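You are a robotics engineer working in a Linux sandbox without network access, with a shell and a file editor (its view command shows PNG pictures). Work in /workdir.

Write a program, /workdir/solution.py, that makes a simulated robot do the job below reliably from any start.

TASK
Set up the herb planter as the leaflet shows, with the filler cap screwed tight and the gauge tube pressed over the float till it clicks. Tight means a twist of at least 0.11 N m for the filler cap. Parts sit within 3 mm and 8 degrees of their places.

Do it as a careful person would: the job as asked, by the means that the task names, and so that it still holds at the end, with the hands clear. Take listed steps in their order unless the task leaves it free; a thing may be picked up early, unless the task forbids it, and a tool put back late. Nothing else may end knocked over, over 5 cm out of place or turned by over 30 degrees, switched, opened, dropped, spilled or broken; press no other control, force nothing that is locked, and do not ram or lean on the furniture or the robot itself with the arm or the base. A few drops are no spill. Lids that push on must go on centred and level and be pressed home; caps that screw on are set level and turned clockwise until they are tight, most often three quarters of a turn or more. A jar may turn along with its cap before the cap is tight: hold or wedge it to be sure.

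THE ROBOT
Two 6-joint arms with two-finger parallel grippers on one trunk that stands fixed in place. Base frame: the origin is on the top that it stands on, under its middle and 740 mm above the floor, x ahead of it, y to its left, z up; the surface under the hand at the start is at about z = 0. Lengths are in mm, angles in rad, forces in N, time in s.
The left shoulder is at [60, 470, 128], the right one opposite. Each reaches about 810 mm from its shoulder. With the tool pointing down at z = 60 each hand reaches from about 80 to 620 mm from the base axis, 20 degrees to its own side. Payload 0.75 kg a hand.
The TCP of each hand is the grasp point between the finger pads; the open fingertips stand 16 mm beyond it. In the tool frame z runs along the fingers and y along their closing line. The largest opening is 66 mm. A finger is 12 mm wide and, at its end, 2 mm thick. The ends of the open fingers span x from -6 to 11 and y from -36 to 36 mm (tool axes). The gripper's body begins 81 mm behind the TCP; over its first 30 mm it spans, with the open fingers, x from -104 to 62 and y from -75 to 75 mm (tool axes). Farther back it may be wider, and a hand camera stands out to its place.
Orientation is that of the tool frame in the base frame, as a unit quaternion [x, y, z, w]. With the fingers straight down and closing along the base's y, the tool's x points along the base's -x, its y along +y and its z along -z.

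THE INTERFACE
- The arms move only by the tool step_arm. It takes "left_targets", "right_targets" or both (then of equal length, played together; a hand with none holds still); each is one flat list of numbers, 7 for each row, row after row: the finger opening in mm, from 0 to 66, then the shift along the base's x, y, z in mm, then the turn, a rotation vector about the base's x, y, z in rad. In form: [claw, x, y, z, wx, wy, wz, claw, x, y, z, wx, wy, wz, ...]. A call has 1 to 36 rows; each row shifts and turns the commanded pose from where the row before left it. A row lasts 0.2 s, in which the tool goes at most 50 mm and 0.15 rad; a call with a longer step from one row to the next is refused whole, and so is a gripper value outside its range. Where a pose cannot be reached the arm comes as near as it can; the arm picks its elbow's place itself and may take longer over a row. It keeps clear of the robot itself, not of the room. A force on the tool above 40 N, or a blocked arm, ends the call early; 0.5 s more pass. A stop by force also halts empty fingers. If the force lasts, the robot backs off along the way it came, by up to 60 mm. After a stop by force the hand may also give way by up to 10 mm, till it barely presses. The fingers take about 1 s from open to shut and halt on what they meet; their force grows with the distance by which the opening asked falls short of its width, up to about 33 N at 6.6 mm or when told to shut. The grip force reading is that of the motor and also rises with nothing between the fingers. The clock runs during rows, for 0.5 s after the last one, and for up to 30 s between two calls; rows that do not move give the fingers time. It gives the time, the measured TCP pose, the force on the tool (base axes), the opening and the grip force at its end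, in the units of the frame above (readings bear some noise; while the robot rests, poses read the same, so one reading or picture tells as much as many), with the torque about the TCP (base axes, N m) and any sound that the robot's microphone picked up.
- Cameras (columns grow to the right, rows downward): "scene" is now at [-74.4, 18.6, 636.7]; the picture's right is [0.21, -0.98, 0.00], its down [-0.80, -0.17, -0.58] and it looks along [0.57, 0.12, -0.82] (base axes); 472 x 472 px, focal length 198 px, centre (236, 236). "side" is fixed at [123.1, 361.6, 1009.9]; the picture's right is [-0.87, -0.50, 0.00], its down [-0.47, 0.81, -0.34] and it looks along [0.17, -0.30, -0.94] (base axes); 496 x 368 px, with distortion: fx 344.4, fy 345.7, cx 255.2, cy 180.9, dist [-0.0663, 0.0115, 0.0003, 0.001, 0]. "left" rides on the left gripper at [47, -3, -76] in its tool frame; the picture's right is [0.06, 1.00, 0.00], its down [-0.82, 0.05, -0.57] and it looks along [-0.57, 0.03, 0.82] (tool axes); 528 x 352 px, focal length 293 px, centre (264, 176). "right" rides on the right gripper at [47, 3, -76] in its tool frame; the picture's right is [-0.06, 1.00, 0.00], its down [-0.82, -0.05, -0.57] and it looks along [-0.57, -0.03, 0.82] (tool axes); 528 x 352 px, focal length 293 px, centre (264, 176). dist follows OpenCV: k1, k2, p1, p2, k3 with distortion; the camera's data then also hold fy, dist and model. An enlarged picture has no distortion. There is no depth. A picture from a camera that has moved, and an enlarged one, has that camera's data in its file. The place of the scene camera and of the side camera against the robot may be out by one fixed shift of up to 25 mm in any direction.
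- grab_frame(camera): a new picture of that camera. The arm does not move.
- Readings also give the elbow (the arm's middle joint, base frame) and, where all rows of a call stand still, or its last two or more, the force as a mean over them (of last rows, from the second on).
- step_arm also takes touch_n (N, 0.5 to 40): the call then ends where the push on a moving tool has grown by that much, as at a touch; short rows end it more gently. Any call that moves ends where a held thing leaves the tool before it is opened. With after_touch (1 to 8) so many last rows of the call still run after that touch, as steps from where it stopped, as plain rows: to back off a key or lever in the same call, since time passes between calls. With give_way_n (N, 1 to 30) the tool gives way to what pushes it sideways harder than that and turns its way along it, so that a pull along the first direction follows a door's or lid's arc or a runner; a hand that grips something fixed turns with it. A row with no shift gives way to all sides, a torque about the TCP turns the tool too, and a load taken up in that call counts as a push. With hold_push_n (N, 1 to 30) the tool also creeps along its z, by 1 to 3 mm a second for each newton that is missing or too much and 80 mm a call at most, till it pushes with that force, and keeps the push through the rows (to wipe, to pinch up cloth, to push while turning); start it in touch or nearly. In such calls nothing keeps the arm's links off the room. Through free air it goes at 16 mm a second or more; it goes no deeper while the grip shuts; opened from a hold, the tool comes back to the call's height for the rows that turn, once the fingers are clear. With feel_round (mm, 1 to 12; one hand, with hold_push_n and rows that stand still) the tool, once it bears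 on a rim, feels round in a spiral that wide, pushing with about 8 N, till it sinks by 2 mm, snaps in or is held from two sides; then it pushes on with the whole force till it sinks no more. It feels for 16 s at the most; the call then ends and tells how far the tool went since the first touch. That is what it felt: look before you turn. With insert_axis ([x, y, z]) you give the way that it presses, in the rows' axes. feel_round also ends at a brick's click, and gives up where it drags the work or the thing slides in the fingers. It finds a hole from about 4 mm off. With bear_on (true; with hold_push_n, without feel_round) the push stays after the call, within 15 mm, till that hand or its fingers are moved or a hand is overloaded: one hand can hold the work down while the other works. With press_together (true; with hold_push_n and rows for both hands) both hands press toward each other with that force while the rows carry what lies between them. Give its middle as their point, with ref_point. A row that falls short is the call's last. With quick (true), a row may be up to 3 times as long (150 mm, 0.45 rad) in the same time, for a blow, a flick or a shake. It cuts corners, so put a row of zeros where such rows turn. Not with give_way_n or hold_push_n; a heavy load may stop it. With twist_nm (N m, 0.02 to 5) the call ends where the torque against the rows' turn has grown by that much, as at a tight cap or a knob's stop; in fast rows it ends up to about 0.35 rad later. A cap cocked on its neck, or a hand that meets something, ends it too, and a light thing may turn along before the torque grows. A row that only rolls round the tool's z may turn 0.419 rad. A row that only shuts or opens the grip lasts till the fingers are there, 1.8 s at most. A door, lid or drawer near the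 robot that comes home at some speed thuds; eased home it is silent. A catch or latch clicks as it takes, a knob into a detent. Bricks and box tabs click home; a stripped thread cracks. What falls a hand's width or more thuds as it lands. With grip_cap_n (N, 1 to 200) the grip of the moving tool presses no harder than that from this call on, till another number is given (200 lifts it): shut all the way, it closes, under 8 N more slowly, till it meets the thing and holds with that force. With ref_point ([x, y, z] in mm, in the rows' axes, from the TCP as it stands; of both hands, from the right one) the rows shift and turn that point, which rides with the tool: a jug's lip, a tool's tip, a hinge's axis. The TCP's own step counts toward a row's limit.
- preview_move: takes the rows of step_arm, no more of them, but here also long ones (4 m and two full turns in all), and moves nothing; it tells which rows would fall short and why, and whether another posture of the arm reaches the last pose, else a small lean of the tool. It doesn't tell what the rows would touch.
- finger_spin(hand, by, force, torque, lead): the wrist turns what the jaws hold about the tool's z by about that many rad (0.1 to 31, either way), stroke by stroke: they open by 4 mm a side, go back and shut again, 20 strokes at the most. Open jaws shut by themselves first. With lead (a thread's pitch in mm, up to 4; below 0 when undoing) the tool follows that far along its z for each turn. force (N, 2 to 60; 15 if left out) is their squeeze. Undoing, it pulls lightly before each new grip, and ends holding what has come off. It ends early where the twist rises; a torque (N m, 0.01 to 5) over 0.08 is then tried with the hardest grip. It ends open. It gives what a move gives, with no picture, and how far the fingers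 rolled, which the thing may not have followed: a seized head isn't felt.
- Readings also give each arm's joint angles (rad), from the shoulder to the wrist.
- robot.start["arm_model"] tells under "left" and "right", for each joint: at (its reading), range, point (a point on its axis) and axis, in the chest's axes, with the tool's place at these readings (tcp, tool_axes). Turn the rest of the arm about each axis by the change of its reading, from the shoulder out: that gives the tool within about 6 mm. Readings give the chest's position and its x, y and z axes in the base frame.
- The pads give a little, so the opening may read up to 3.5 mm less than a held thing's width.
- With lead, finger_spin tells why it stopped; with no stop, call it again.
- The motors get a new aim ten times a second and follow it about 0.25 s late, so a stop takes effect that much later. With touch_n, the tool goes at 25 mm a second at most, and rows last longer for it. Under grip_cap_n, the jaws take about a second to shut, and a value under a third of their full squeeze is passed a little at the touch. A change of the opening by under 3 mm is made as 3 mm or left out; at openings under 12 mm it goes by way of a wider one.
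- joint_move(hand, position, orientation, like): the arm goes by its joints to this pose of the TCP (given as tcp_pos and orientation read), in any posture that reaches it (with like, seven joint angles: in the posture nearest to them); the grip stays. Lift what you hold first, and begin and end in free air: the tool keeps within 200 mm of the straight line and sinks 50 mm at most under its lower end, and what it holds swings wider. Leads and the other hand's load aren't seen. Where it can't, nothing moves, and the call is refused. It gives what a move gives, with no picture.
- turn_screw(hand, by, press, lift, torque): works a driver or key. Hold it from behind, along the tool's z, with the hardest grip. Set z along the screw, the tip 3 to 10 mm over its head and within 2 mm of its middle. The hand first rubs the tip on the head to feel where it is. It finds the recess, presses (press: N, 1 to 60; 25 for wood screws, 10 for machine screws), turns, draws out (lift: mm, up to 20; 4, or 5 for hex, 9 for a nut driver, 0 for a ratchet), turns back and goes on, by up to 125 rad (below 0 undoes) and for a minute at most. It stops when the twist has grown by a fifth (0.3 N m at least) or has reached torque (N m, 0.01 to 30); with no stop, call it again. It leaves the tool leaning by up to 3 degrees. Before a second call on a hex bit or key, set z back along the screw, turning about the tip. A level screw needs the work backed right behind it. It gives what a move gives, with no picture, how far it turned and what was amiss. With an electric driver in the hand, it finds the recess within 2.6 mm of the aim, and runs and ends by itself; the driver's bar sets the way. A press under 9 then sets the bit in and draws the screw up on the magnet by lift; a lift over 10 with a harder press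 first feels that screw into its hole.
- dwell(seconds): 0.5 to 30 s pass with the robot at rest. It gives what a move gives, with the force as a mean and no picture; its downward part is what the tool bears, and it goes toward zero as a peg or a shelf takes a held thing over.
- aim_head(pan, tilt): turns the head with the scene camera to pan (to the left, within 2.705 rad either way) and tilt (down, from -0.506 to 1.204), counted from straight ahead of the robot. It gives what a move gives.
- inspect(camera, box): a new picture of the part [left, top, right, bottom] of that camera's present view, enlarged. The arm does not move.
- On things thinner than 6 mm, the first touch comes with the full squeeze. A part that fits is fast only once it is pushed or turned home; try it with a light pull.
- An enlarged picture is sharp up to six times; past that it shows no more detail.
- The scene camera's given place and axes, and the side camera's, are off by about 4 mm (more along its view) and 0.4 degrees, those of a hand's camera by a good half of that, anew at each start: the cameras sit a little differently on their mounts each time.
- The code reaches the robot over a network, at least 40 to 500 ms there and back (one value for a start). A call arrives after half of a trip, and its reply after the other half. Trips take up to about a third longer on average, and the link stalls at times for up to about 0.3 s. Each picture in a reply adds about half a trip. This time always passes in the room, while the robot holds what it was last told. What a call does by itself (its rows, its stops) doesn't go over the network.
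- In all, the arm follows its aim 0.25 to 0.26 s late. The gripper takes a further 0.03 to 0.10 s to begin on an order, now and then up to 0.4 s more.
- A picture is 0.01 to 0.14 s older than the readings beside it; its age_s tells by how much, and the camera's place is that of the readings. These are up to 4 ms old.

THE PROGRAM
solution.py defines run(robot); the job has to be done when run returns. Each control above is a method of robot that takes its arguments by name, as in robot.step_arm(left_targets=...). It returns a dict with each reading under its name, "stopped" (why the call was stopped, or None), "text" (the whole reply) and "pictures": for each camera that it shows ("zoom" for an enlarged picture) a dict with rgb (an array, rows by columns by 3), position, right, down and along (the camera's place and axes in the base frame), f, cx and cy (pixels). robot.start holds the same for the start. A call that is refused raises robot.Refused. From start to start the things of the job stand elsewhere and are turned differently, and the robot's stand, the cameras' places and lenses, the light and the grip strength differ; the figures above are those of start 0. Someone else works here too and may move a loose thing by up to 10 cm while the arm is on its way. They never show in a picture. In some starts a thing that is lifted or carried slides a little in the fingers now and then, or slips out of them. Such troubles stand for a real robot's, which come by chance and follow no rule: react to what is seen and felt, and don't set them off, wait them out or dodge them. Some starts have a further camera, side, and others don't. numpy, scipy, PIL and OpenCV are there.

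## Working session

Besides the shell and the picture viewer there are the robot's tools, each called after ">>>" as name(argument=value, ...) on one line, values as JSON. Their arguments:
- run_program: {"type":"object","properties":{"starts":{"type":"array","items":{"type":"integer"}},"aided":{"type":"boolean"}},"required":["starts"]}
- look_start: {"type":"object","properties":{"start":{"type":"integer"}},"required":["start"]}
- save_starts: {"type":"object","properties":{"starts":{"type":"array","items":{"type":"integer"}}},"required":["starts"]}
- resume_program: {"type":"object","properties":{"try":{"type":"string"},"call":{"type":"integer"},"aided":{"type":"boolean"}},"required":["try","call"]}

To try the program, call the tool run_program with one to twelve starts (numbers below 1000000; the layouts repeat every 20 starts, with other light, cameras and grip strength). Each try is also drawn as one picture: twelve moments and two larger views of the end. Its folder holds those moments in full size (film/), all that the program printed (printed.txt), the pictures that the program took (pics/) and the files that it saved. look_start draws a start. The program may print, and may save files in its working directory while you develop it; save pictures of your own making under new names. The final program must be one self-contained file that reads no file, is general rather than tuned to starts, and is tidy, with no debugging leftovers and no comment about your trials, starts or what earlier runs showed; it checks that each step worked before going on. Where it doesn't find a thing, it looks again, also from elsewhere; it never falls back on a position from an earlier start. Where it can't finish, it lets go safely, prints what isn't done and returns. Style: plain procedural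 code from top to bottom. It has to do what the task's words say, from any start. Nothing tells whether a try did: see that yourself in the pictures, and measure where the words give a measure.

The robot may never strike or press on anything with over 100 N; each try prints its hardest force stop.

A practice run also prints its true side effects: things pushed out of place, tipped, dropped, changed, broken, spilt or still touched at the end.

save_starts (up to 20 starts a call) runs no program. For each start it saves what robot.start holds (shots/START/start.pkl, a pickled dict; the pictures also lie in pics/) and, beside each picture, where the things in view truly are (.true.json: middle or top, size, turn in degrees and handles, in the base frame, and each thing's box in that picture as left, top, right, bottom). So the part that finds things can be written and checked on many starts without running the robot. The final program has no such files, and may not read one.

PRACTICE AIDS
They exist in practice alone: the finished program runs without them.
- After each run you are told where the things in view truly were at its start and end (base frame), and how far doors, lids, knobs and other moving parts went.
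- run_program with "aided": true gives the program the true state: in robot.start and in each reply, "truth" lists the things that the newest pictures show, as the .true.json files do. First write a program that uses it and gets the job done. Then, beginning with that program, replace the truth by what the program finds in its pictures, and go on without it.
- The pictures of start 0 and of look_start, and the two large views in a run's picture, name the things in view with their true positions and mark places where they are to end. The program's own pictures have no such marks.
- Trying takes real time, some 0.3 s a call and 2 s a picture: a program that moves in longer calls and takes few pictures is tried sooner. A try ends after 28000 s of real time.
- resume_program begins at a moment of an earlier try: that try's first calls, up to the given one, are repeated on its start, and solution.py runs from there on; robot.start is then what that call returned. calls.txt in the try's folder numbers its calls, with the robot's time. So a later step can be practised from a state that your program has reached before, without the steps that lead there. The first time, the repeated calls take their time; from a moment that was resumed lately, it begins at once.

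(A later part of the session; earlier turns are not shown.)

View /tmp/m.png

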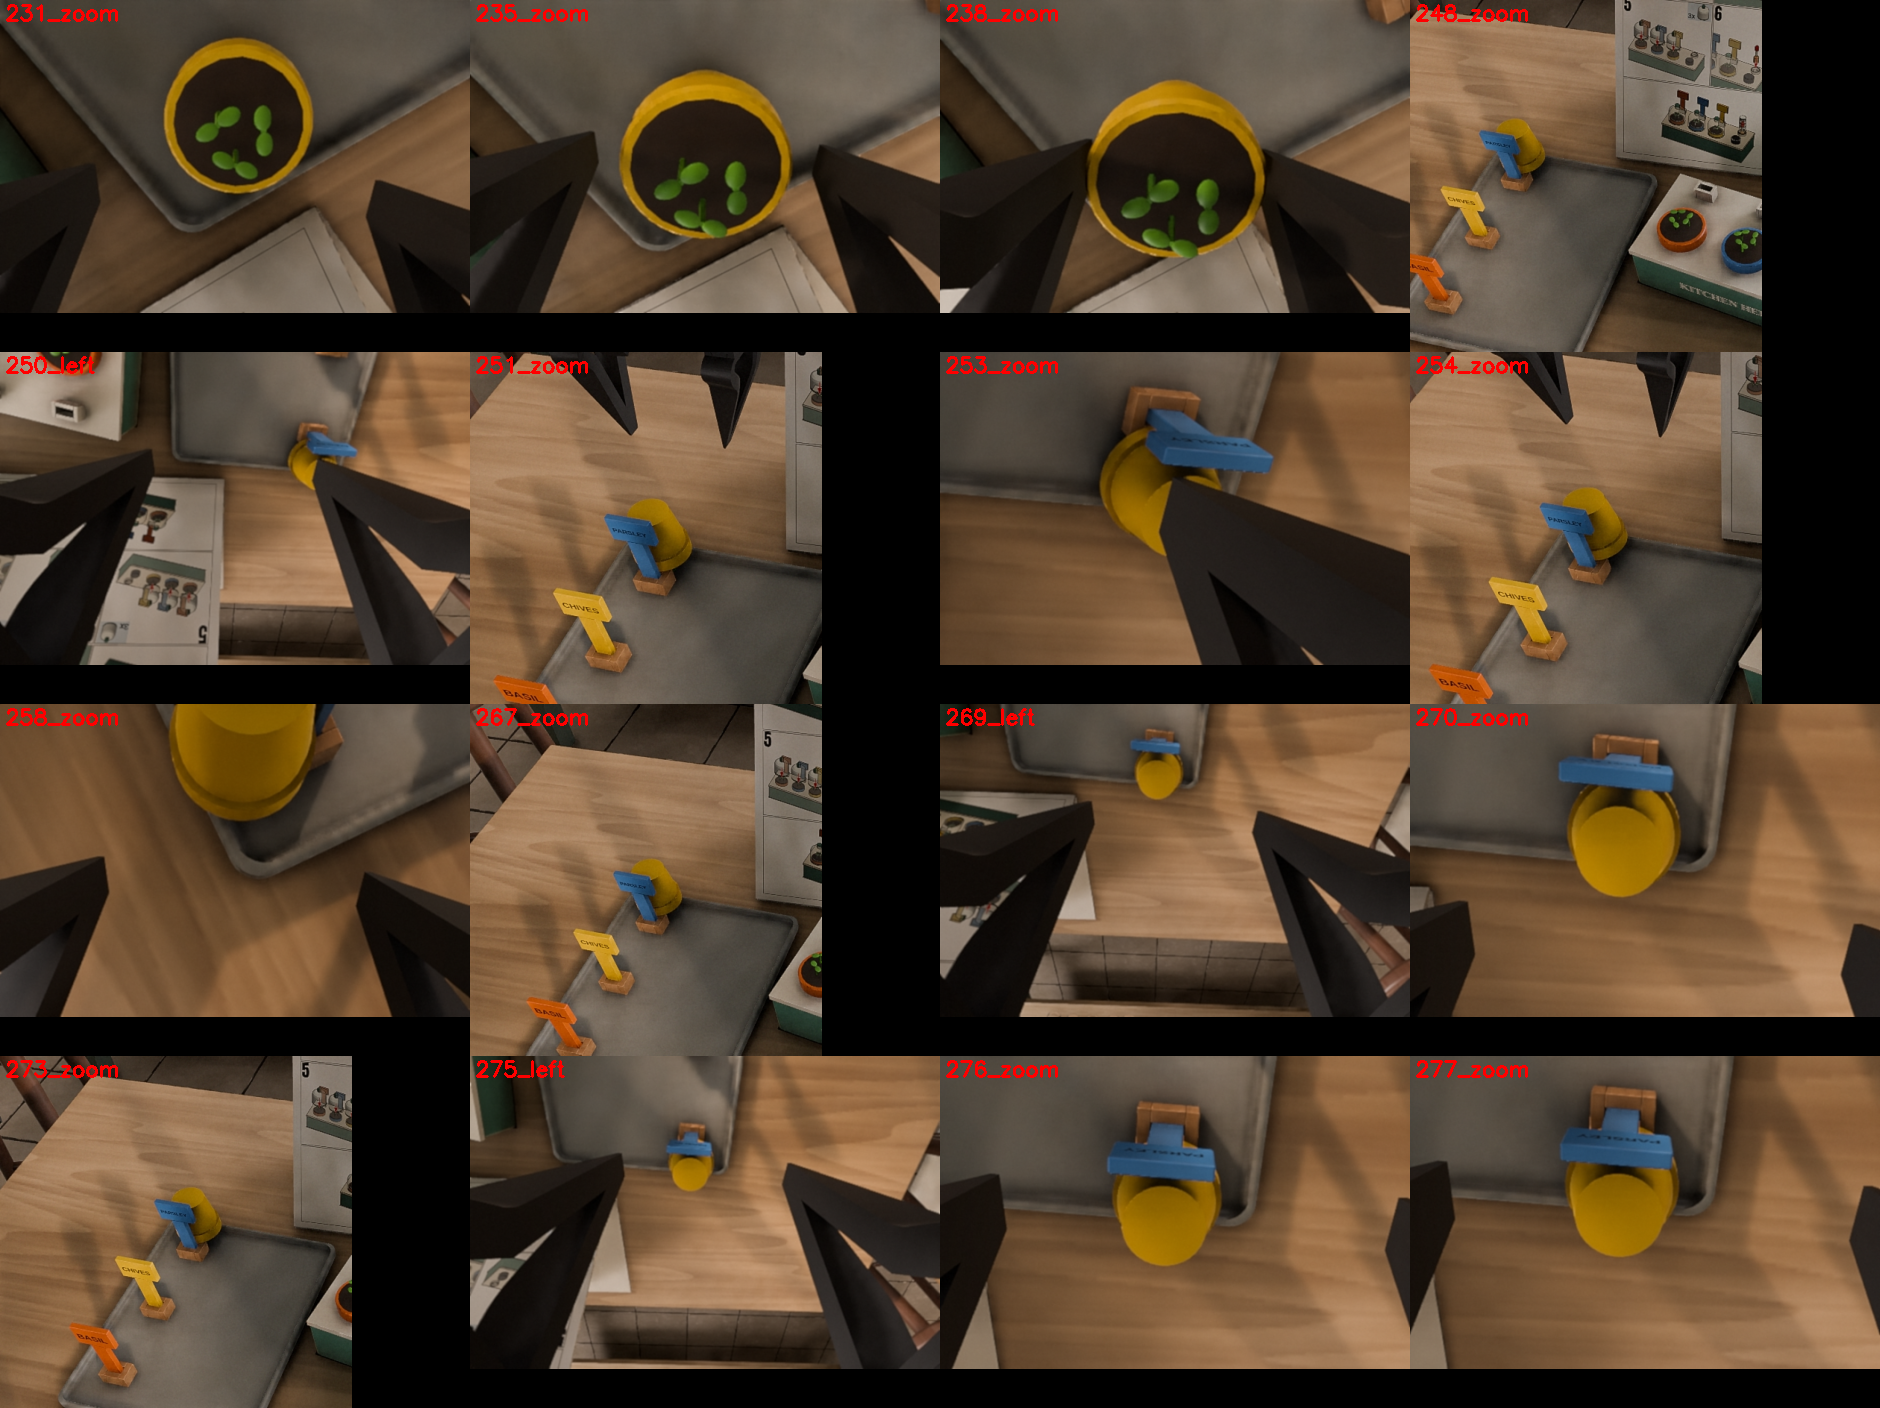

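```bash
cd /workdir; cat dev/src/07_plan.py dev/src/05_motion.py
```

```text
# ---------------------------------------------------------------- choosing grips

def grip_pose(thing, yaw, tilt):
    """The tool's pose in a thing's axes when it grips that thing. From the side, the fingertips
    stay short of what the thing lies on, and a cloche is taken by its dome."""
    axes, across = tool_axes(yaw, tilt), tilt > 0.7
    lowest = min(axes[2] @ (-3, 0, FINGERTIP), axes[2] @ (7, 0, FINGERTIP + 1))
    pad = np.maximum(PAD, across * (FINGERTIP + 0.5 - tipped(thing, 0, np.pi / 2)[2, 3]) * UP)
    hold = 24 if across and thing["kind"] == "cloche" else thing["hold"]
    return pose([*-axes[:2] @ pad, hold - lowest], axes)


def grip_width(thing, grip):
    broadside = {"marker": abs(grip[0, 1]) > 0.7, "cloche": apply(grip, PAD)[2] < 42}
    return 2 * thing["radius"] - 1.5 if broadside.get(thing["kind"]) else thing["width"]


def obstacles(world, thing, near):
    """Points on all that a hand has to stay clear of, near a place, while it handles a thing."""
    others = [other for other in world["things"].values() if other is not thing and other["pose"] is not None]
    points = [apply(thing_pose(world, other), np.vstack([part["corners"] for part in other["pieces"]])[::2])
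              for other in others]
    points = np.vstack(points + [lathe((50, 40), *((25, z) for z in range(80, 400, 40)))[::4]])
    return points[length((points - near)[:, :2]) < 230]


def strain(world, hand, frames, solids, points):
    """How near a hand comes to its limits or to obstacles at these poses; infinite where it can't be."""
    arm, worst = world["arms"][hand], 0.0
    corners = np.vstack([solid["corners"] for solid in solids[:1] + solids[2:4] + solids[5:]])
    for frame in frames:
        joints = backward(arm, frame) - world["state"][arm["slots"][OFFSET]]
        room = min(joint_room(arm, joints), 2.9 - abs(joints[5]))
        if room < 0.1:
            return np.inf
        local = apply(inverse(frame), points)
        clear = apply(frame, corners)[:, 2].min() - 20
        for solid in solids:
            clear = (local @ solid["planes"][:, :3].T + solid["planes"][:, 3]).max(1).min(initial=clear)
        if clear < 1:
            return np.inf
        worst = max(worst, 0.2 / min(room, 0.6) + 5 / min(clear, 15) + 0.1 * abs(joints[5]))
    return worst


def backed_off(frame, distance):
    return shifted(frame, -distance * frame[:3, 2])


def seat_of(thing):
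    """A part's place on the planter."""
    words = thing["name"].split()
    if thing["kind"] in ("pot", "marker"):
        place = BAYS[COLOURS.index(words[0])], SLOT_Y if thing["kind"] == "marker" else HOLE_Y
    elif thing["kind"] == "cloche":
        place = BAYS[int(words[1]) - 1], HOLE_Y
    else:
        place = NECK if thing["kind"] == "cap" else COLLAR
    return dict(on="planter", holder=False, pose=pose([*place, thing["rest"]]))


def rise_of(thing, seat):
    """How far over a seat a thing has to come before it goes down."""
    return thing["entry"] - thing["rest"] if seat["on"] == "planter" else 15.0 * seat["holder"]


def seat_pose(world, seat, yaw=0.0):
    frame = seat["pose"] @ upright((0, 0, 0), yaw)
    return thing_pose(world, world["things"]["planter"]) @ frame if seat["on"] == "planter" else frame


def best_turn(world, hand, thing, grip, seat):
    """The least strain with which a thing, gripped so, is set on a seat, and its turn there."""
    points = obstacles(world, thing, seat_pose(world, seat)[:3, 3])
    points = points[points[:, 2] > (DECK + 1 if seat["on"] == "planter" else 0)]
    solids = gripper_shape(grip_width(thing, grip) + 10)
    yaws = np.radians(range(0, 360, 180 if thing["kind"] == "marker" else 15))
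    options = []
    for yaw in yaws if lean(seat["pose"]) < 0.3 else [-heading(grip[:3, 1])]:
        frame = seat_pose(world, seat, yaw) @ grip
        over = shifted(frame, (rise_of(thing, seat) + 12) * UP)
        high = raised(world, hand, over, length(grip[:3, 3]))
        frames = [over, frame, high]
        if thing["kind"] == "cap" and seat["on"]:
            frames += [seat_pose(world, seat, yaw - turned) @ grip for turned in np.linspace(0, STROKE, 5)]
        options.append((strain(world, hand, frames, solids, points) + length(gap(high, over)[:2]) / 15, yaw))
    return min(options)


def plan_carry(world, thing, hand, seat, frame):
    """The least strain with which a hand brings a thing from a pose to a seat, and the grip for it.
    A grip like one that has been tried there counts for more."""
    points = obstacles(world, thing, frame[:3, 3])
    points = points[points[:, 2] > (DECK + 1 if thing["on"] == "planter" else 0)]
    tilts = (0.0,) if thing["kind"] == "cap" and seat["on"] else (0.0, 0.15, 0.3, 0.45, 0.6)
    yaws = np.radians(range(0, 360, 90 if thing["kind"] == "marker" else 15))
    if lying(frame):
        slants = (0.1, 0, 0.27, -0.23, 0.5, -0.5) if lying(seat["pose"]) else (0.62, 0.75, 0.5, 0.35)
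        tilts = lean(frame) - np.array(slants)
        yaws = heading(-frame[2]) + np.unique(np.arange(-2, 3) * max(tipped(thing, 0, np.pi / 2)[2, 3] - 8, 0) / 65)
    best = np.inf, None
    for tilt in tilts:
        for yaw in yaws:
            grip = grip_pose(thing, yaw, tilt)
            if yaw == yaws[0] or thing["kind"] == "marker":
                placing = best_turn(world, hand, thing, grip, seat)[0] + 6 * (tilt - tilts[0] - 0.1) ** 2
                placing += 0.5 * (grip_width(thing, grip) != thing["width"])
                solids = gripper_shape(min(grip_width(thing, grip) + thing["leeway"], OPEN))
            if placing < best[0]:
                frames = [shifted(frame @ grip, 45 * UP), frame @ grip, backed_off(frame @ grip, 55)]
                cost = placing + strain(world, hand, frames, solids, points) + 2 * abs(frames[1][2, 1])
                cost += sum(length(gap(tried, frames[1]) * [1, 1, 1, 100, 100, 100]) < 60 for tried in thing["grips"])
                best = (cost, grip) if cost < best[0] else best
    return best


def free_spot(world, thing):
    """A seat on the bare table that both hands reach."""
    spots = grid(np.eye(3)[:2], 200, 10) + [300, 0, 0]
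    room = np.minimum(free_of_things(world, thing, spots) - 65, length(spots) - 175)
    room = np.minimum(room, length((spots[:, None] - world["tray spots"])[..., :2]).min(1) - 120)
    reach = np.max([length(spots - arm["shoulder"]) for arm in world["arms"].values()], 0)
    return dict(on=None, holder=False, pose=pose(spots[np.argmin(reach - 10 * np.minimum(room, 0))]))


def plan_route(world, thing, seat):
    """Hand, grip and seat of the next carry: straight to the seat, or to the table for a new grip.
    A fallen thing that can stand is stood up on the table first; an overturned cloche is set
    on its rim and rights itself. In a tight spot the fingers open less."""
    frame, spot = thing_pose(world, thing), free_spot(world, thing)

    def all_round(slant):
        return [dict(spot, pose=spot["pose"] @ tipped(thing, yaw, slant)) for yaw in np.radians(range(0, 360, 15))]

    seats, stops = [seat], [] if thing["kind"] == "marker" else [spot]
    if lying(frame):
        slant = min(thing["falls"], key=lambda fall: abs(fall - lean(frame)), default=0)
        seats, stops = all_round(0.45) if slant > 2 else stops or seats, all_round(slant)
    for leeway in (22, 10):
        thing["leeway"] = leeway
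        routes = [(*plan_carry(world, thing, hand, seat, frame), hand, seat) for hand in HANDS for seat in seats]
        for stop in stops if min(route[0] for route in routes) > 3.0 else ():
            ways = [(*plan_carry(world, thing, hand, stop, frame), hand) for hand in HANDS]
            cost, grip, hand = min(ways, key=lambda way: way[0])
            if cost < np.inf:
                cost += min(plan_carry(world, thing, taker, seat, stop["pose"])[0] for taker in HANDS for seat in seats)
                routes.append((cost, grip, hand, stop))
        cost, grip, hand, goal = min(routes, key=lambda route: route[0])
        if cost < np.inf:
            return hand, grip, goal
    raise Trouble("no grip brings it to its place")


# ---------------------------------------------------------------- moving

def command(world, control, **arguments):
    """Calls a control of the robot, takes in its readings and tells why it stopped, if it did."""
    before = {hand: arm["joints"] for hand, arm in world["arms"].items()}
    try:
        take_readings(world, getattr(world["robot"], control)(**arguments))
    except world["robot"].Refused as refusal:
        for arm in world["arms"].values():
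            let_be(arm)
        raise Trouble(refusal) from refusal
    for hand, arm in world["arms"].items():
        moved = np.abs(arm["joints"] - before[hand])
        forget(world, arm["slots"][PLAY[moved > 0.0007]], ARM_DOUBT[PLAY[moved > 0.0007]])
        loosen(world, arm["slots"][OFFSET], [0.0008 * min(moved.max(), 1)] * 6)
        if held_by(world, hand) and any(sound in str(world["reply"].get("heard")) for sound in ("click", "snap")):
            held_by(world, hand)["fast"] = True
    return world["reply"]["stopped"]


def aim_for(arm):
    """The pose to ask for so that the joints rest at their goal against friction, sag and a push downward."""
    frame, rates = forward(arm, arm["goal"])
    return forward(arm, arm["goal"] + arm["wound"] - SAG * loads(frame, rates) - GIVE * rates[2] * arm["push"])[0]


def play(world, hand, steps, **options):
    """Sends the steps as rows, and two more for the arm to come to rest; tells why it stopped, if it did."""
    arm, rows = world["arms"][hand], []
    arm["parked"] = False
    for step in [*steps, np.zeros(6), np.zeros(6)]:
        parts = int(max(length(step[:3]) / 49, length(step[3:]) / 0.148)) + 1
        rows += [[arm["grip"], *(step / parts)]] * parts
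    for first in range(0, len(rows), 36):
        targets = {hand + "_targets": np.ravel(rows[first:first + 36]).tolist()}
        stopped = command(world, "step_arm", **targets, **options)
        if stopped or "hold_push_n" in options:
            let_be(arm)
            return stopped
    return None


def drive(world, hand, path, push=0.0):
    """Takes the joints along a path, a row for each point."""
    arm, steps = world["arms"][hand], []
    for joints in path:
        before = aim_for(arm)
        moving = np.abs(joints - arm["goal"]) > 0.0008
        arm["wound"] = np.where(moving, DEAD_BAND * np.sign(joints - arm["goal"]), arm["wound"])
        arm["goal"], arm["push"] = np.where(moving, joints, arm["goal"]), push
        steps.append(gap(aim_for(arm), before))
    stopped = play(world, hand, steps)
    if stopped:
        raise Trouble(stopped)


def relax(world, hand):
    """Takes the strain out of the arm where it stands."""
    arm = world["arms"][hand]
    before = aim_for(arm)
    let_be(arm)
    play(world, hand, [gap(aim_for(arm), before)])


def let_be(arm):
    """Takes the arm's present posture as its goal."""
    arm["goal"], arm["wound"], arm["push"] = arm["joints"], np.zeros(6), 0.0


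def joint_room(arm, joints):
    """How far the joints are from their limits."""
    return min((joints - arm["limits"][:, 0]).min(), (arm["limits"][:, 1] - joints).min())


def line(world, hand, frame, pace=36.0, trust=1.0):
    """Moves the tool straight to a pose, by up to pace mm a row, with a soft start and end.
    The share trust of what it then falls short is taken for the arm's lasting lag."""
    arm = world["arms"][hand]
    first, last = arm["goal"], joints_for(world, hand, frame)
    if joint_room(arm, last) < -0.05:
        raise Trouble(f"the {hand} hand does not reach there")
    begin, end = forward(arm, first)[0], forward(arm, last)[0]
    step = gap(end, begin)
    count = int(max(length(step[:3]) / pace, length(step[3:]) / 0.125, np.abs(last - first).max() / 0.14)) + 2
    speeds = np.minimum(np.minimum(np.arange(1, count + 1) / 2, np.arange(count, 0, -1) / 3), 1)
    path = []
    for share in np.cumsum(speeds) / speeds.sum():
        axes = forward(arm, first + share * (last - first))[0][:3, :3]
        path.append(backward(arm, pose(begin[:3, 3] + share * step[:3], axes)))
    drive(world, hand, path)
    arm["goal"] = arm["goal"] + trust * (arm["joints"] - arm["goal"])


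def settle(world, hand, frame, point=(0, 0, FINGERTIP), within=1.0):
    """Corrects the tool in free air till a point of it is in place."""
    for _ in range(4):
        here = tool_pose(world, hand)
        miss = (apply(frame, point) - apply(here, point)) * [1, 1, 0.6]
        if length(miss) < within and length(gap(frame, here)[3:]) < 0.02:
            break
        line(world, hand, frame, pace=10, trust=0.5)


def set_grip(world, hand, opening, force=200):
    arm = world["arms"][hand]
    arm["grip"] = float(min(opening, OPEN))
    play(world, hand, [np.zeros(6)], grip_cap_n=force)


def held_by(world, hand):
    return next((thing for thing in world["things"].values() if thing["on"] == hand), None)


def within_reach(arm, frame):
    """The pose, drawn in toward the shoulder as far as the arm needs."""
    reach = frame[:3, 3] - arm["wrist"] * frame[:3, 2] - arm["shoulder"]
    most = np.sqrt((0.965 * (arm["upper"] + arm["fore"])) ** 2 - reach[2] ** 2)
    return shifted(frame, reach * [1, 1, 0] * min(most / length(reach[:2]) - 1, 0))


def raised(world, hand, frame, below):
    """The pose lifted till all that hangs so far below the TCP passes over the things on the table."""
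    tops = [thing_pose(world, thing)[2, 3] + thing["height"] for thing in world["things"].values()
            if thing["pose"] is not None and thing["on"] not in HANDS and thing["kind"] != "leaflet"]
    return within_reach(world["arms"][hand], shifted(frame, UP * max(max(tops + [90]) + 22 + below - frame[2, 3], 0)))


def aloft(world, hand, frame):
    """The pose raised for what the hand holds, as nearly as the joints allow."""
    load = held_by(world, hand)
    frame = raised(world, hand, frame, length(own_pose(world, load)[:3, 3]) if load else FINGERTIP)
    return tool_pose(world, hand, np.clip(joints_for(world, hand, frame), *world["arms"][hand]["limits"].T))


def travel(world, hand, frame):
    """Moves up, across and down to a pose."""
    for stop in (aloft(world, hand, tool_pose(world, hand)), aloft(world, hand, frame), frame):
        if length(gap(stop, tool_pose(world, hand)) * [1, 1, 1, 100, 100, 100]) > 8:
            line(world, hand, stop)


def tool_axes(yaw, tilt):
    """Fingers down, the camera looking toward the heading yaw, and the fingers tilted that way."""
    return turn(yaw * UP) @ np.diag([-1.0, 1, -1]) @ turn([0, -tilt, 0])


def park(world, hand):
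    """Takes an empty hand aside, to where its camera watches the planter."""
    arm = world["arms"][hand]
    if arm["parked"]:
        return
    side = np.sign(arm["shoulder"][1])
    planter = world["things"]["planter"]
    middle = np.array([350.0, 140 * side, 0]) if planter["pose"] is None else thing_pose(world, planter)[:3, 3]
    place = np.array([340, middle[1] + 400 * side, 250])
    travel(world, hand, pose(place, tool_axes(heading(middle - place), 0.5)))
    if arm["grip"] < OPEN:
        set_grip(world, hand, OPEN)
    arm["parked"] = True
```

```bash
cd /workdir && cat dev/src/02_shapes.py dev/src/04_vision.py
```

```text
# ---------------------------------------------------------------- shapes

def lathe(*profile, at=(0.0, 0.0)):
    """Corners of a round body from its (radius, height) pairs."""
    angles = np.linspace(0, 2 * np.pi, 40, endpoint=False)
    return np.vstack([np.c_[at[0] + r * np.cos(angles), at[1] + r * np.sin(angles), np.full(40, z)]
                      for r, z in profile])


def block(half_x, half_y, *heights, at=(0.0, 0.0)):
    """Points round the edges of a box."""
    steps = np.linspace(-1, 1, 15)
    rim = [(x, y) for x in steps for y in steps if max(abs(x), abs(y)) == 1]
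    return np.array([(at[0] + x * half_x, at[1] + y * half_y, z) for z in heights for x, y in rim])


def piece(corners, cue=None, role="solid", samples=48):
    """A convex piece. A solid hides what is behind it; a hole, a ring and glass do not."""
    made = dict(corners=corners, cue=cue, role=role, samples=samples)
    if role == "solid":
        made["planes"] = np.unique(ConvexHull(corners).equations.round(4), axis=0)
        made["middle"] = corners.mean(0)
        made["reach"] = length(corners - made["middle"]).max()
    return made


def shape(kind, colour=None):
    if kind == "cap":
        return [piece(lathe((16.15, 0.0), (16.15, 14.9), (14.9, 16.25)), "knurl", samples=90)]
    if kind == "pot":
        return [piece(lathe((24.65, 33.8), (24.7, 45.2), (23.9, 46.2)), colour, samples=90),
                piece(lathe((17.2, 0.0), (23.0, 33.8)), colour, samples=80),
                piece(lathe((21.3, 46.2)), colour, "hole"),
                piece(lathe((9, 52), (15, 56), (15, 60)), role="glass")]
    if kind == "marker":
        return [piece(block(18.6, 2.9, 56.8, 79.8), colour, samples=70),
                piece(block(6.78, 2.82, 0.0, 57.8), colour, samples=110)]
    if kind == "cloche":
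        return [piece(lathe((7.35, 51.1), (7.9, 63.2), (6.9, 64.2)), "green", samples=70),
                piece(lathe((28.0, 2.2)), "band", "ring", samples=70),
                piece(lathe((28.15, 1), (27.5, 32), (27.1, 39), (25.2, 45), (19.9, 49), (10, 51)), "dome", "glass", 90)]
    if kind == "float":
        return [piece(lathe((6.3, 44.0), (6.3, 54.7), (3.3, 59.0)), "red", samples=90),
                piece(lathe((8.0, 0.3), (8.0, 17.5), (4.3, 22.2)), "cork", samples=50),
                piece(lathe((2.6, 21), (2.6, 44)))]
    if kind == "tube":
        return ([piece(lathe((11.4, z)), "line", "ring") for z in (33.9, 46.3, 58.6)]
                + [piece(lathe((11.3, 63.7)), "band", "ring"),
                   piece(lathe((11.2, 0.0), (11.2, 65.3)), "glass", "glass", samples=60)])
    if kind == "leaflet":
        sheet = [(depth + 0.577 * z, y, z) for depth in (0, 2) for y in np.linspace(-210, 210, 22)
                 for z in np.linspace(3, 263, 14)]
        return [piece(np.array(sheet), "paper", samples=200)]
    pieces = [piece(block(144.5, 55.5, DECK - 5.7, DECK - 0.5), "white", samples=0),
              piece(block(145.05, 56.05, DECK), "white", "glass", samples=220),
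              piece(block(145.05, 56.05, DECK - 5.7), "hem", "glass", samples=220),
              piece(block(143, 54, 0, DECK - 6)),
              piece(lathe((7.7, NECK_TOP - 0.3), at=NECK), "white", "hole", samples=24),
              piece(lathe((11.25, COLLAR_TOP - 0.3), at=COLLAR), "white", "hole", samples=36),
              piece(lathe((11, DECK), (11, NECK_TOP - 0.5), at=NECK)),
              piece(lathe((14.5, DECK), (14.5, COLLAR_TOP - 0.5), at=COLLAR))]
    for x in BAYS:
        pieces += [piece(lathe((22, DECK), (22, DECK - 5.7), at=(x, HOLE_Y)), "white", "hole", samples=40),
                   piece(block(7.2, 3.2, SLOT_TOP, at=(x, SLOT_Y)), "white", "hole", samples=24),
                   piece(block(10.5, 6.5, DECK, SLOT_TOP - 0.2, at=(x, SLOT_Y)))]
    return pieces


def tipped(thing, yaw, slant):
    """The pose of a thing that is tipped so far and touches the table, with its middle over the origin."""
    axes = turn(yaw * UP) @ turn([slant, 0, 0])
    lowest = min((part["corners"] @ axes[2]).min(initial=0) for part in thing["pieces"])
    return pose([*-axes[:2, 2] * thing["height"] / 2, -lowest], axes)


@lru_cache(maxsize=32)
def gripper_shape(opening):
    """Fingers, their slides and the gripper's body, in tool axes."""
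    finger = np.array([(6.9, 0.36, 17.06), (-2.47, -0.03, 16.15), (6.9, 2.05, 17.06), (-2.47, 2.05, 16.15),
                       (16.88, 4.67, -30), (-19.37, 4.67, -30), (16.88, 20.8, -30), (-19.37, 26.77, -30)])
    root = block(22, 13, -81, -29, at=(-1, 18))
    slide = block(21, 18, -81, -36, at=(6, 24))
    pieces = [piece(block(83, 75, -200, -82, at=(-21, 0)))]
    for side in (-1, 1):
        for corners, cue in ((finger, "black"), (root, None), (slide, None)):
            pieces.append(piece((corners + [0, opening / 2, 0]) * [1, side, 1], cue, samples=140))
    return pieces


# ---------------------------------------------------------------- outlines in pictures

# For each cue: the mix of red, green and blue that stands out, a good contrast in that mix, the
# half width of a ring (0 for an edge), the outline's roughness, and the test for its colour.
CUES = {
    "white": ((0, 0.3, 0.7), 30, 0, 0.11, lambda r, g, b: (b > 0.6 * r) & (r > 0.75 * g) & (b > 40)),
    "hem": ((1, -0.65, 0), 14, 0, 0.11, lambda r, g, b: r > 0.8 * g),
    "paper": ((-1, 0, 1), 14, 0, 0.11, lambda r, g, b: (b > 0.72 * r) & (r > 0.9 * g) & (b > 40)),
    "black": ((-2, 0, 1), 60, 0, 0.11, lambda r, g, b: r < 150),
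    "knurl": ((-0.4, -0.4, -0.2), 24, 0, 0.28, lambda r, g, b: (r < 85) & (r < 1.45 * b + 10) & (g < 1.25 * r + 4)),
    "orange": ((1, -1, 0), 22, 0, 0.11, lambda r, g, b: (g < 0.6 * r) & (g > 0.2 * r) & (b < 0.42 * r) & (r > 30)),
    "yellow": ((0, 1, -1), 25, 0, 0.11, lambda r, g, b: (b < 0.48 * g) & (g > 0.62 * r) & (g < 1.05 * r) & (r > 30)),
    "blue": ((-1, 0, 1), 25, 0, 0.11, lambda r, g, b: (b > 1.4 * r + 4) & (b > 1.1 * g)),
    "red": ((1, -1, 0), 35, 0, 0.14, lambda r, g, b: (g < 0.42 * r) & (b > 0.4 * g) & (r > 25)),
    "green": ((-1, 1, 0), 12, 0, 0.16, lambda r, g, b: (g > 1.18 * r) & (b > 0.65 * g) & (b < 1.1 * g) & (g > 22)),
    "cork": ((0.85, 0, -1), 13, 0, 0.16, lambda r, g, b: (r > 1.45 * b) & (g > 0.5 * r)),
    "glass": ((-2, 1, 0), 14, 0, 0.11, lambda r, g, b: g > 0.7 * r),
    "dome": ((-1.5, 0.5, 0), 18, 0, 0.25, lambda r, g, b: (r < 1.5 * g) & (g > 22)),
    "band": ((-2, 1.2, 0), 12, 2.4, 0.3, lambda r, g, b: g > 0.8 * r),
    "line": ((-1, -0.5, 1), 10, 1.2, 0.18, lambda r, g, b: b > 0.4 * r),
}


def take_view(world, camera, point=None, radius=None):
    """A picture, enlarged to this radius round a point if one is given."""
    robot, lens = world["robot"], world["lens"][camera]
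    size = np.array(lens["rgb"].shape[1::-1])
    share = 1.0
    if point is not None:
        point = apply(inverse(camera_pose(world, camera)), point)
        share = np.clip(2 * radius * lens["f"] / max(point[2], 1) / size[1], 1 / 6, 1)
    if share > 0.9:
        picture = robot.grab_frame(camera=camera)["pictures"][camera]
    else:
        corner = np.clip(pixels(lens, point) - share * size / 2, 0, size * (1 - share))
        box = [int(v) for v in (*corner, *(corner + share * size))]
        picture = robot.inspect(camera=camera, box=box)["pictures"]["zoom"]
    return dict(picture, camera=camera, cues={})


def pixels(view, points):
    return points[..., :2] / np.maximum(points[..., 2:], 1) * view["f"] + [view["cx"] - 0.5, view["cy"] - 0.5]


def sample(image, places):
    places = places.astype(np.float32)
    return cv2.remap(image, places[..., 0], places[..., 1], cv2.INTER_LINEAR, borderMode=cv2.BORDER_REPLICATE)


def cue_images(world, view, cue, blur):
    """The picture in the cue's mix of colours, and a weight where it has the cue's colour, larger in shade."""
    if (cue, blur) not in view["cues"]:
        rgb = cv2.GaussianBlur(view["rgb"].astype(np.float32), (0, 0), 0.8) / world["white"].get(view["camera"], 1)
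        mix, *_, test = CUES[cue]
        fits = test(*rgb.transpose(2, 0, 1)) / np.clip(cv2.blur(rgb.max(2), (11, 11)) / 110 + 0.15, 0.45, 1)
        fits[[0, -1]] = fits[:, [0, -1]] = 0
        view["cues"][cue, blur] = cv2.GaussianBlur(rgb @ np.float32(mix), (0, 0), blur + 0.01), fits
    return view["cues"][cue, blur]


def gripper(world, hand):
    return dict(name=hand, kind="gripper", pieces=gripper_shape(world["arms"][hand]["opening"]), slots=[],
                pose=np.eye(4), on=hand, in_holder=False, radius=40.0, height=0.0, need=0.8)


def hidden(solid, eye, points, margin, beyond=1.0):
    """Which lines of sight from the eye to the points pass through the solid, grown by a margin."""
    rays = points - eye
    result = length(np.cross(solid["middle"] - eye, rays)) < (solid["reach"] + 3) * length(rays)
    if result.any():
        slope = rays[result] @ solid["planes"][:, :3].T + 1e-9
        cross = (margin - solid["planes"] @ np.append(eye, 1)) / slope
        enter = np.where(slope < 0, cross, 0).max(1)
        result[result] = enter < np.minimum(np.where(slope > 0, cross, beyond).min(1), beyond)
    return result


def piece_outline(part, frame, eye):
    """Points along a piece's outline (own axes) and their outward normals in the picture."""
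    corners = part["corners"]
    if part["role"] == "hole" and corners[0, 2] != corners[-1, 2]:
        top, bottom = np.split(corners, 2)
        corners = np.where((((eye - top) * (top - top.mean(0))).sum(1) > 0)[:, None], top, bottom)
    seen = apply(frame, corners)
    corners, seen = corners[seen[:, 2] > 8], seen[seen[:, 2] > 8]
    if len(seen) < 4:
        return np.zeros((0, 3)), np.zeros((0, 2))
    flat = seen[:, :2] / seen[:, 2:]
    begin = cv2.convexHull((flat * 1000).astype(np.float32), returnPoints=False).ravel()
    end = np.roll(begin, -1)
    spans = length(corners[end] - corners[begin]) + 1e-9
    along = (np.arange(part["samples"]) + 0.5) / part["samples"] * spans.sum()
    edge = np.searchsorted(np.cumsum(spans), along)
    back = ((np.cumsum(spans)[edge] - along) / spans[edge])[:, None]
    normals = (flat[end] - flat[begin])[edge] @ [[0, -1], [1, 0]]
    normals *= (-1 if part["role"] == "hole" else 1) / (length(normals)[:, None] + 1e-12)
    return back * corners[begin[edge]] + (1 - back) * corners[end[edge]], normals


def outline(view, thing, frame, screens=()):
    """The visible outline of a thing at this pose in the camera's axes: (cue, points, normals) each."""
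    eye = inverse(frame)[:3, 3]
    parts = [part for part in thing["pieces"] if part["cue"]]
    traced = [piece_outline(part, frame, eye) for part in parts]
    points, normals = (np.vstack(arrays) for arrays in zip(*traced))
    owner = np.repeat(np.arange(len(parts)), [len(found) for found, _ in traced])
    cues = np.array([part["cue"] for part in parts])[owner]
    keep = points[:, 2] > (24 if thing["in_holder"] else -25)
    rays = eye - points
    facing = np.abs((points * rays)[:, :2].sum(1)) > 0.5 * length(points[:, :2]) * length(rays[:, :2])
    roles = np.array([part["role"] for part in parts])[owner]
    keep &= (facing | (roles != "ring")) & ((rays[:, 2] > 0.2 * length(rays)) | (roles != "hole"))
    for solid in thing["pieces"]:
        if solid["role"] == "solid":
            other = np.array([part is not solid for part in parts])[owner] & (roles != "hole")
            alike = other & (cues == solid["cue"])
            keep[other] &= ~hidden(solid, eye, points[other], -0.2)
            keep[alike] &= ~hidden(solid, eye, points[alike], 0.3, 3.0)
    for solid, placed in screens:
        keep[keep] = ~hidden(solid, placed[:3, 3], apply(placed @ frame, points[keep]), 1.0)
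    if screens:
        places = pixels(view, apply(frame, points))
        keep &= ((places > 4) & (places < np.array(view["rgb"].shape[1::-1]) - 5)).all(1)
    return [(cue, points[keep & (cues == cue)], normals[keep & (cues == cue)]) for cue in sorted(set(cues[keep]))]


def screens_for(world, camera, thing):
    """The solids that may hide a thing, each with the camera's pose in its axes; not the camera's own housing."""
    eye = camera_pose(world, camera)
    screens = []
    for other in [*world["things"].values(), *(gripper(world, hand) for hand in HANDS)]:
        if other["name"] != thing["name"] and other["pose"] is not None:
            placed = inverse(thing_pose(world, other)) @ eye
            screens += [(part, placed) for part in other["pieces"]
                        if part["role"] == "solid" and (part["planes"] @ placed[:, 3]).max() > 3]
    return screens


def response(world, view, cue, places, normals, scale, span):
    """How well the cue shows at these pixels, 1 for a good contrast; scale is in pixels a mm."""
    contrast, ring = CUES[cue][1:3]
    image, fits = cue_images(world, view, cue, int(ring * scale / 2) / 2)
    step = normals * max(span, ring * scale)
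    inner, outer = sample(image, places - step), sample(image, places + step)
    if ring:
        rise = sample(image, places) - (inner + outer) / 2 - np.abs(inner - outer) / 2
        return rise * sample(fits, places) / contrast
    return (inner - outer) * sample(fits, places - step - normals) / contrast


def slide(world, view, thing, frame, shifts, step, screens=(), likely=1e3):
    """Tries the outline at each shift (camera axes), favouring those of a likely length;
    gives score and pose of the best two that lie apart."""
    scores, count = np.zeros(len(shifts)), 0
    for cue, points, normals in outline(view, thing, frame, screens):
        seen = apply(frame, points[::2])
        scale = view["f"] / np.median(seen[:, 2])
        places = pixels(view, seen + shifts[:, None])
        values = response(world, view, cue, places, normals[::2], scale, max(1.5, step * scale))
        scores += np.clip(values, -0.5, 1).sum(1)
        count += len(seen)
    scores *= 1 - 0.2 * np.minimum(length(shifts) / likely, 1) ** 2
    best = np.argmax(scores)
    second = np.argmax(scores * (length(shifts - shifts[best]) > 6 * step))
    return [(scores[k] / (count + 5), shifted(frame, shifts[k])) for k in (best, second)]


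def grid(axes, reach, step):
    """Shifts over a square that two axes span."""
    ticks = np.arange(-int(reach / step), int(reach / step) + 1) * step
    return np.stack(np.meshgrid(ticks, ticks), -1).reshape(-1, 2) @ axes


def edges_near(world, view, traced, frame, reach):
    """For each point of an outline: the offset in pixels to its edge, that edge's strength,
    the offset's rate of change with the pose and with a swelling of the outline, and its noise."""
    found = []
    for cue, points, normals in traced:
        seen = apply(frame, points)
        scale = view["f"] / seen[:, 2]
        half = np.ceil(max(2.5, reach * np.median(scale)))
        ticks = np.arange(-half - 0.5, half + 0.6, 0.5)
        places = pixels(view, seen)[:, None] + normals[:, None] * ticks[:, None]
        values = response(world, view, cue, places, normals[:, None], np.median(scale), 1.5)
        peak = 1 + np.argmax((values * np.exp(-0.5 * (ticks / half) ** 2))[:, 1:-1], 1)
        for _ in range(2):
            near = np.take_along_axis(values, peak[:, None] + [-1, 0, 1], 1)
            peak = np.clip(peak + np.argmax(near, 1) - 1, 1, len(ticks) - 2)
        before, top, after = np.take_along_axis(values, peak[:, None] + [-1, 0, 1], 1).T
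        offsets = ticks[peak] + np.clip((before - after) / np.minimum(before - 2 * top + after, -1e-6), -1, 1) / 4
        across = np.c_[normals, -(normals * seen[:, :2]).sum(1) / seen[:, 2]] * scale[:, None]
        rates = np.c_[across, np.cross(seen - frame[:3, 3], across), 0.3 + 0.08 * scale]
        found.append((offsets, np.where(top >= np.maximum(before, after), top, 0), rates,
                      0.35 + scale * CUES[cue][3]))
    return [np.concatenate(column) for column in zip(*found)]


def fit_outline(world, view, thing, frame, prior, screens, reaches=(3.0, 2.0, 1.2, 0.8)):
    """Pulls a thing's outline onto the picture's edges. Gives the pose in the camera's axes,
    the share of the outline that is borne out, and what the picture tells about that pose."""
    stiffness = np.eye(7)
    stiffness[:6, :6] = np.linalg.inv(prior)
    first, swell = frame, 0.0
    for reach in reaches:
        traced = outline(view, thing, frame, screens)
        if sum(len(points) for _, points, _ in traced) < 14:
            return None
        offsets, strength, rates, sigma = edges_near(world, view, traced, frame, reach)
        tolerance, trust = sigma * max(1.0, 1.2 * reach), np.clip(2 * strength - 0.6, 0, 1)
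        offsets, step = offsets - swell * rates[:, 6], np.zeros(7)
        for _ in range(6):
            weights = trust / (1 + ((offsets - rates @ step) / tolerance) ** 2) ** 2 / sigma ** 2
            step = np.linalg.solve(rates.T @ (rates * weights[:, None]) + stiffness,
                                   rates.T @ (weights * offsets) - stiffness @ np.append(gap(frame, first), swell))
        frame, swell = nudged(frame, step[:6]), swell + step[6]
    misses = rates @ step - offsets
    system = np.c_[rates[:, 6], rates[:, :6], misses] * np.sqrt(weights)[:, None]
    system = np.linalg.qr(np.vstack([system, [1, 0, 0, 0, 0, 0, 0, swell]]), mode="r")
    good = (strength > 0.35) & (np.abs(misses) < 1.5 * sigma)
    return dict(frame=frame, rows=system[1:7, 1:7], rest=system[1:7, 7], support=good.sum() / (len(good) + 4),
                count=good.sum())


def borne_out(thing, fit, clearly=False):
    """Whether a picture bears a fit out; one that lies far from where it was expected has to do so clearly."""
    if not fit:
        return False
    return fit["count"] > 18 and fit["support"] > thing["need"] + 0.12 * (clearly or fit.get("far", False))


def fit_near(world, view, thing, slack=0.0):
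    """Fits a thing near where it is believed to be, or up to slack farther off."""
    camera = view["camera"]
    frame, rates = seen_from(world, camera, thing, world["state"])
    prior = rates @ world["cov"] @ rates.T
    screens = screens_for(world, camera, thing)
    reach = min(3.5 * np.sqrt(np.linalg.eigvalsh(prior[:3, :3])[-1]) + 2.5, 45) + slack
    step = max(0.8, reach / 28)
    axes = np.eye(3)[:2] if thing["on"] == camera else camera_pose(world, camera)[:2, :3]
    score, nearby = slide(world, view, thing, frame, grid(axes, reach, step), step, screens, reach - slack)[0]
    prior = 4 * prior + np.diag([0.3] * 3 + [0.003] * 3) ** 2
    prior[:3, :3] += 4 * axes.T @ axes
    reaches = (8.0, 5.0) if reach > 12 and thing["kind"] == "planter" else ()
    fit = score > 0.1 and fit_outline(world, view, thing, nearby, prior, screens, reaches + (3.0, 2.0, 1.2, 0.8))
    if fit:
        fit["far"] = length(gap(fit["frame"], frame)[:3]) > 6
    return fit
```

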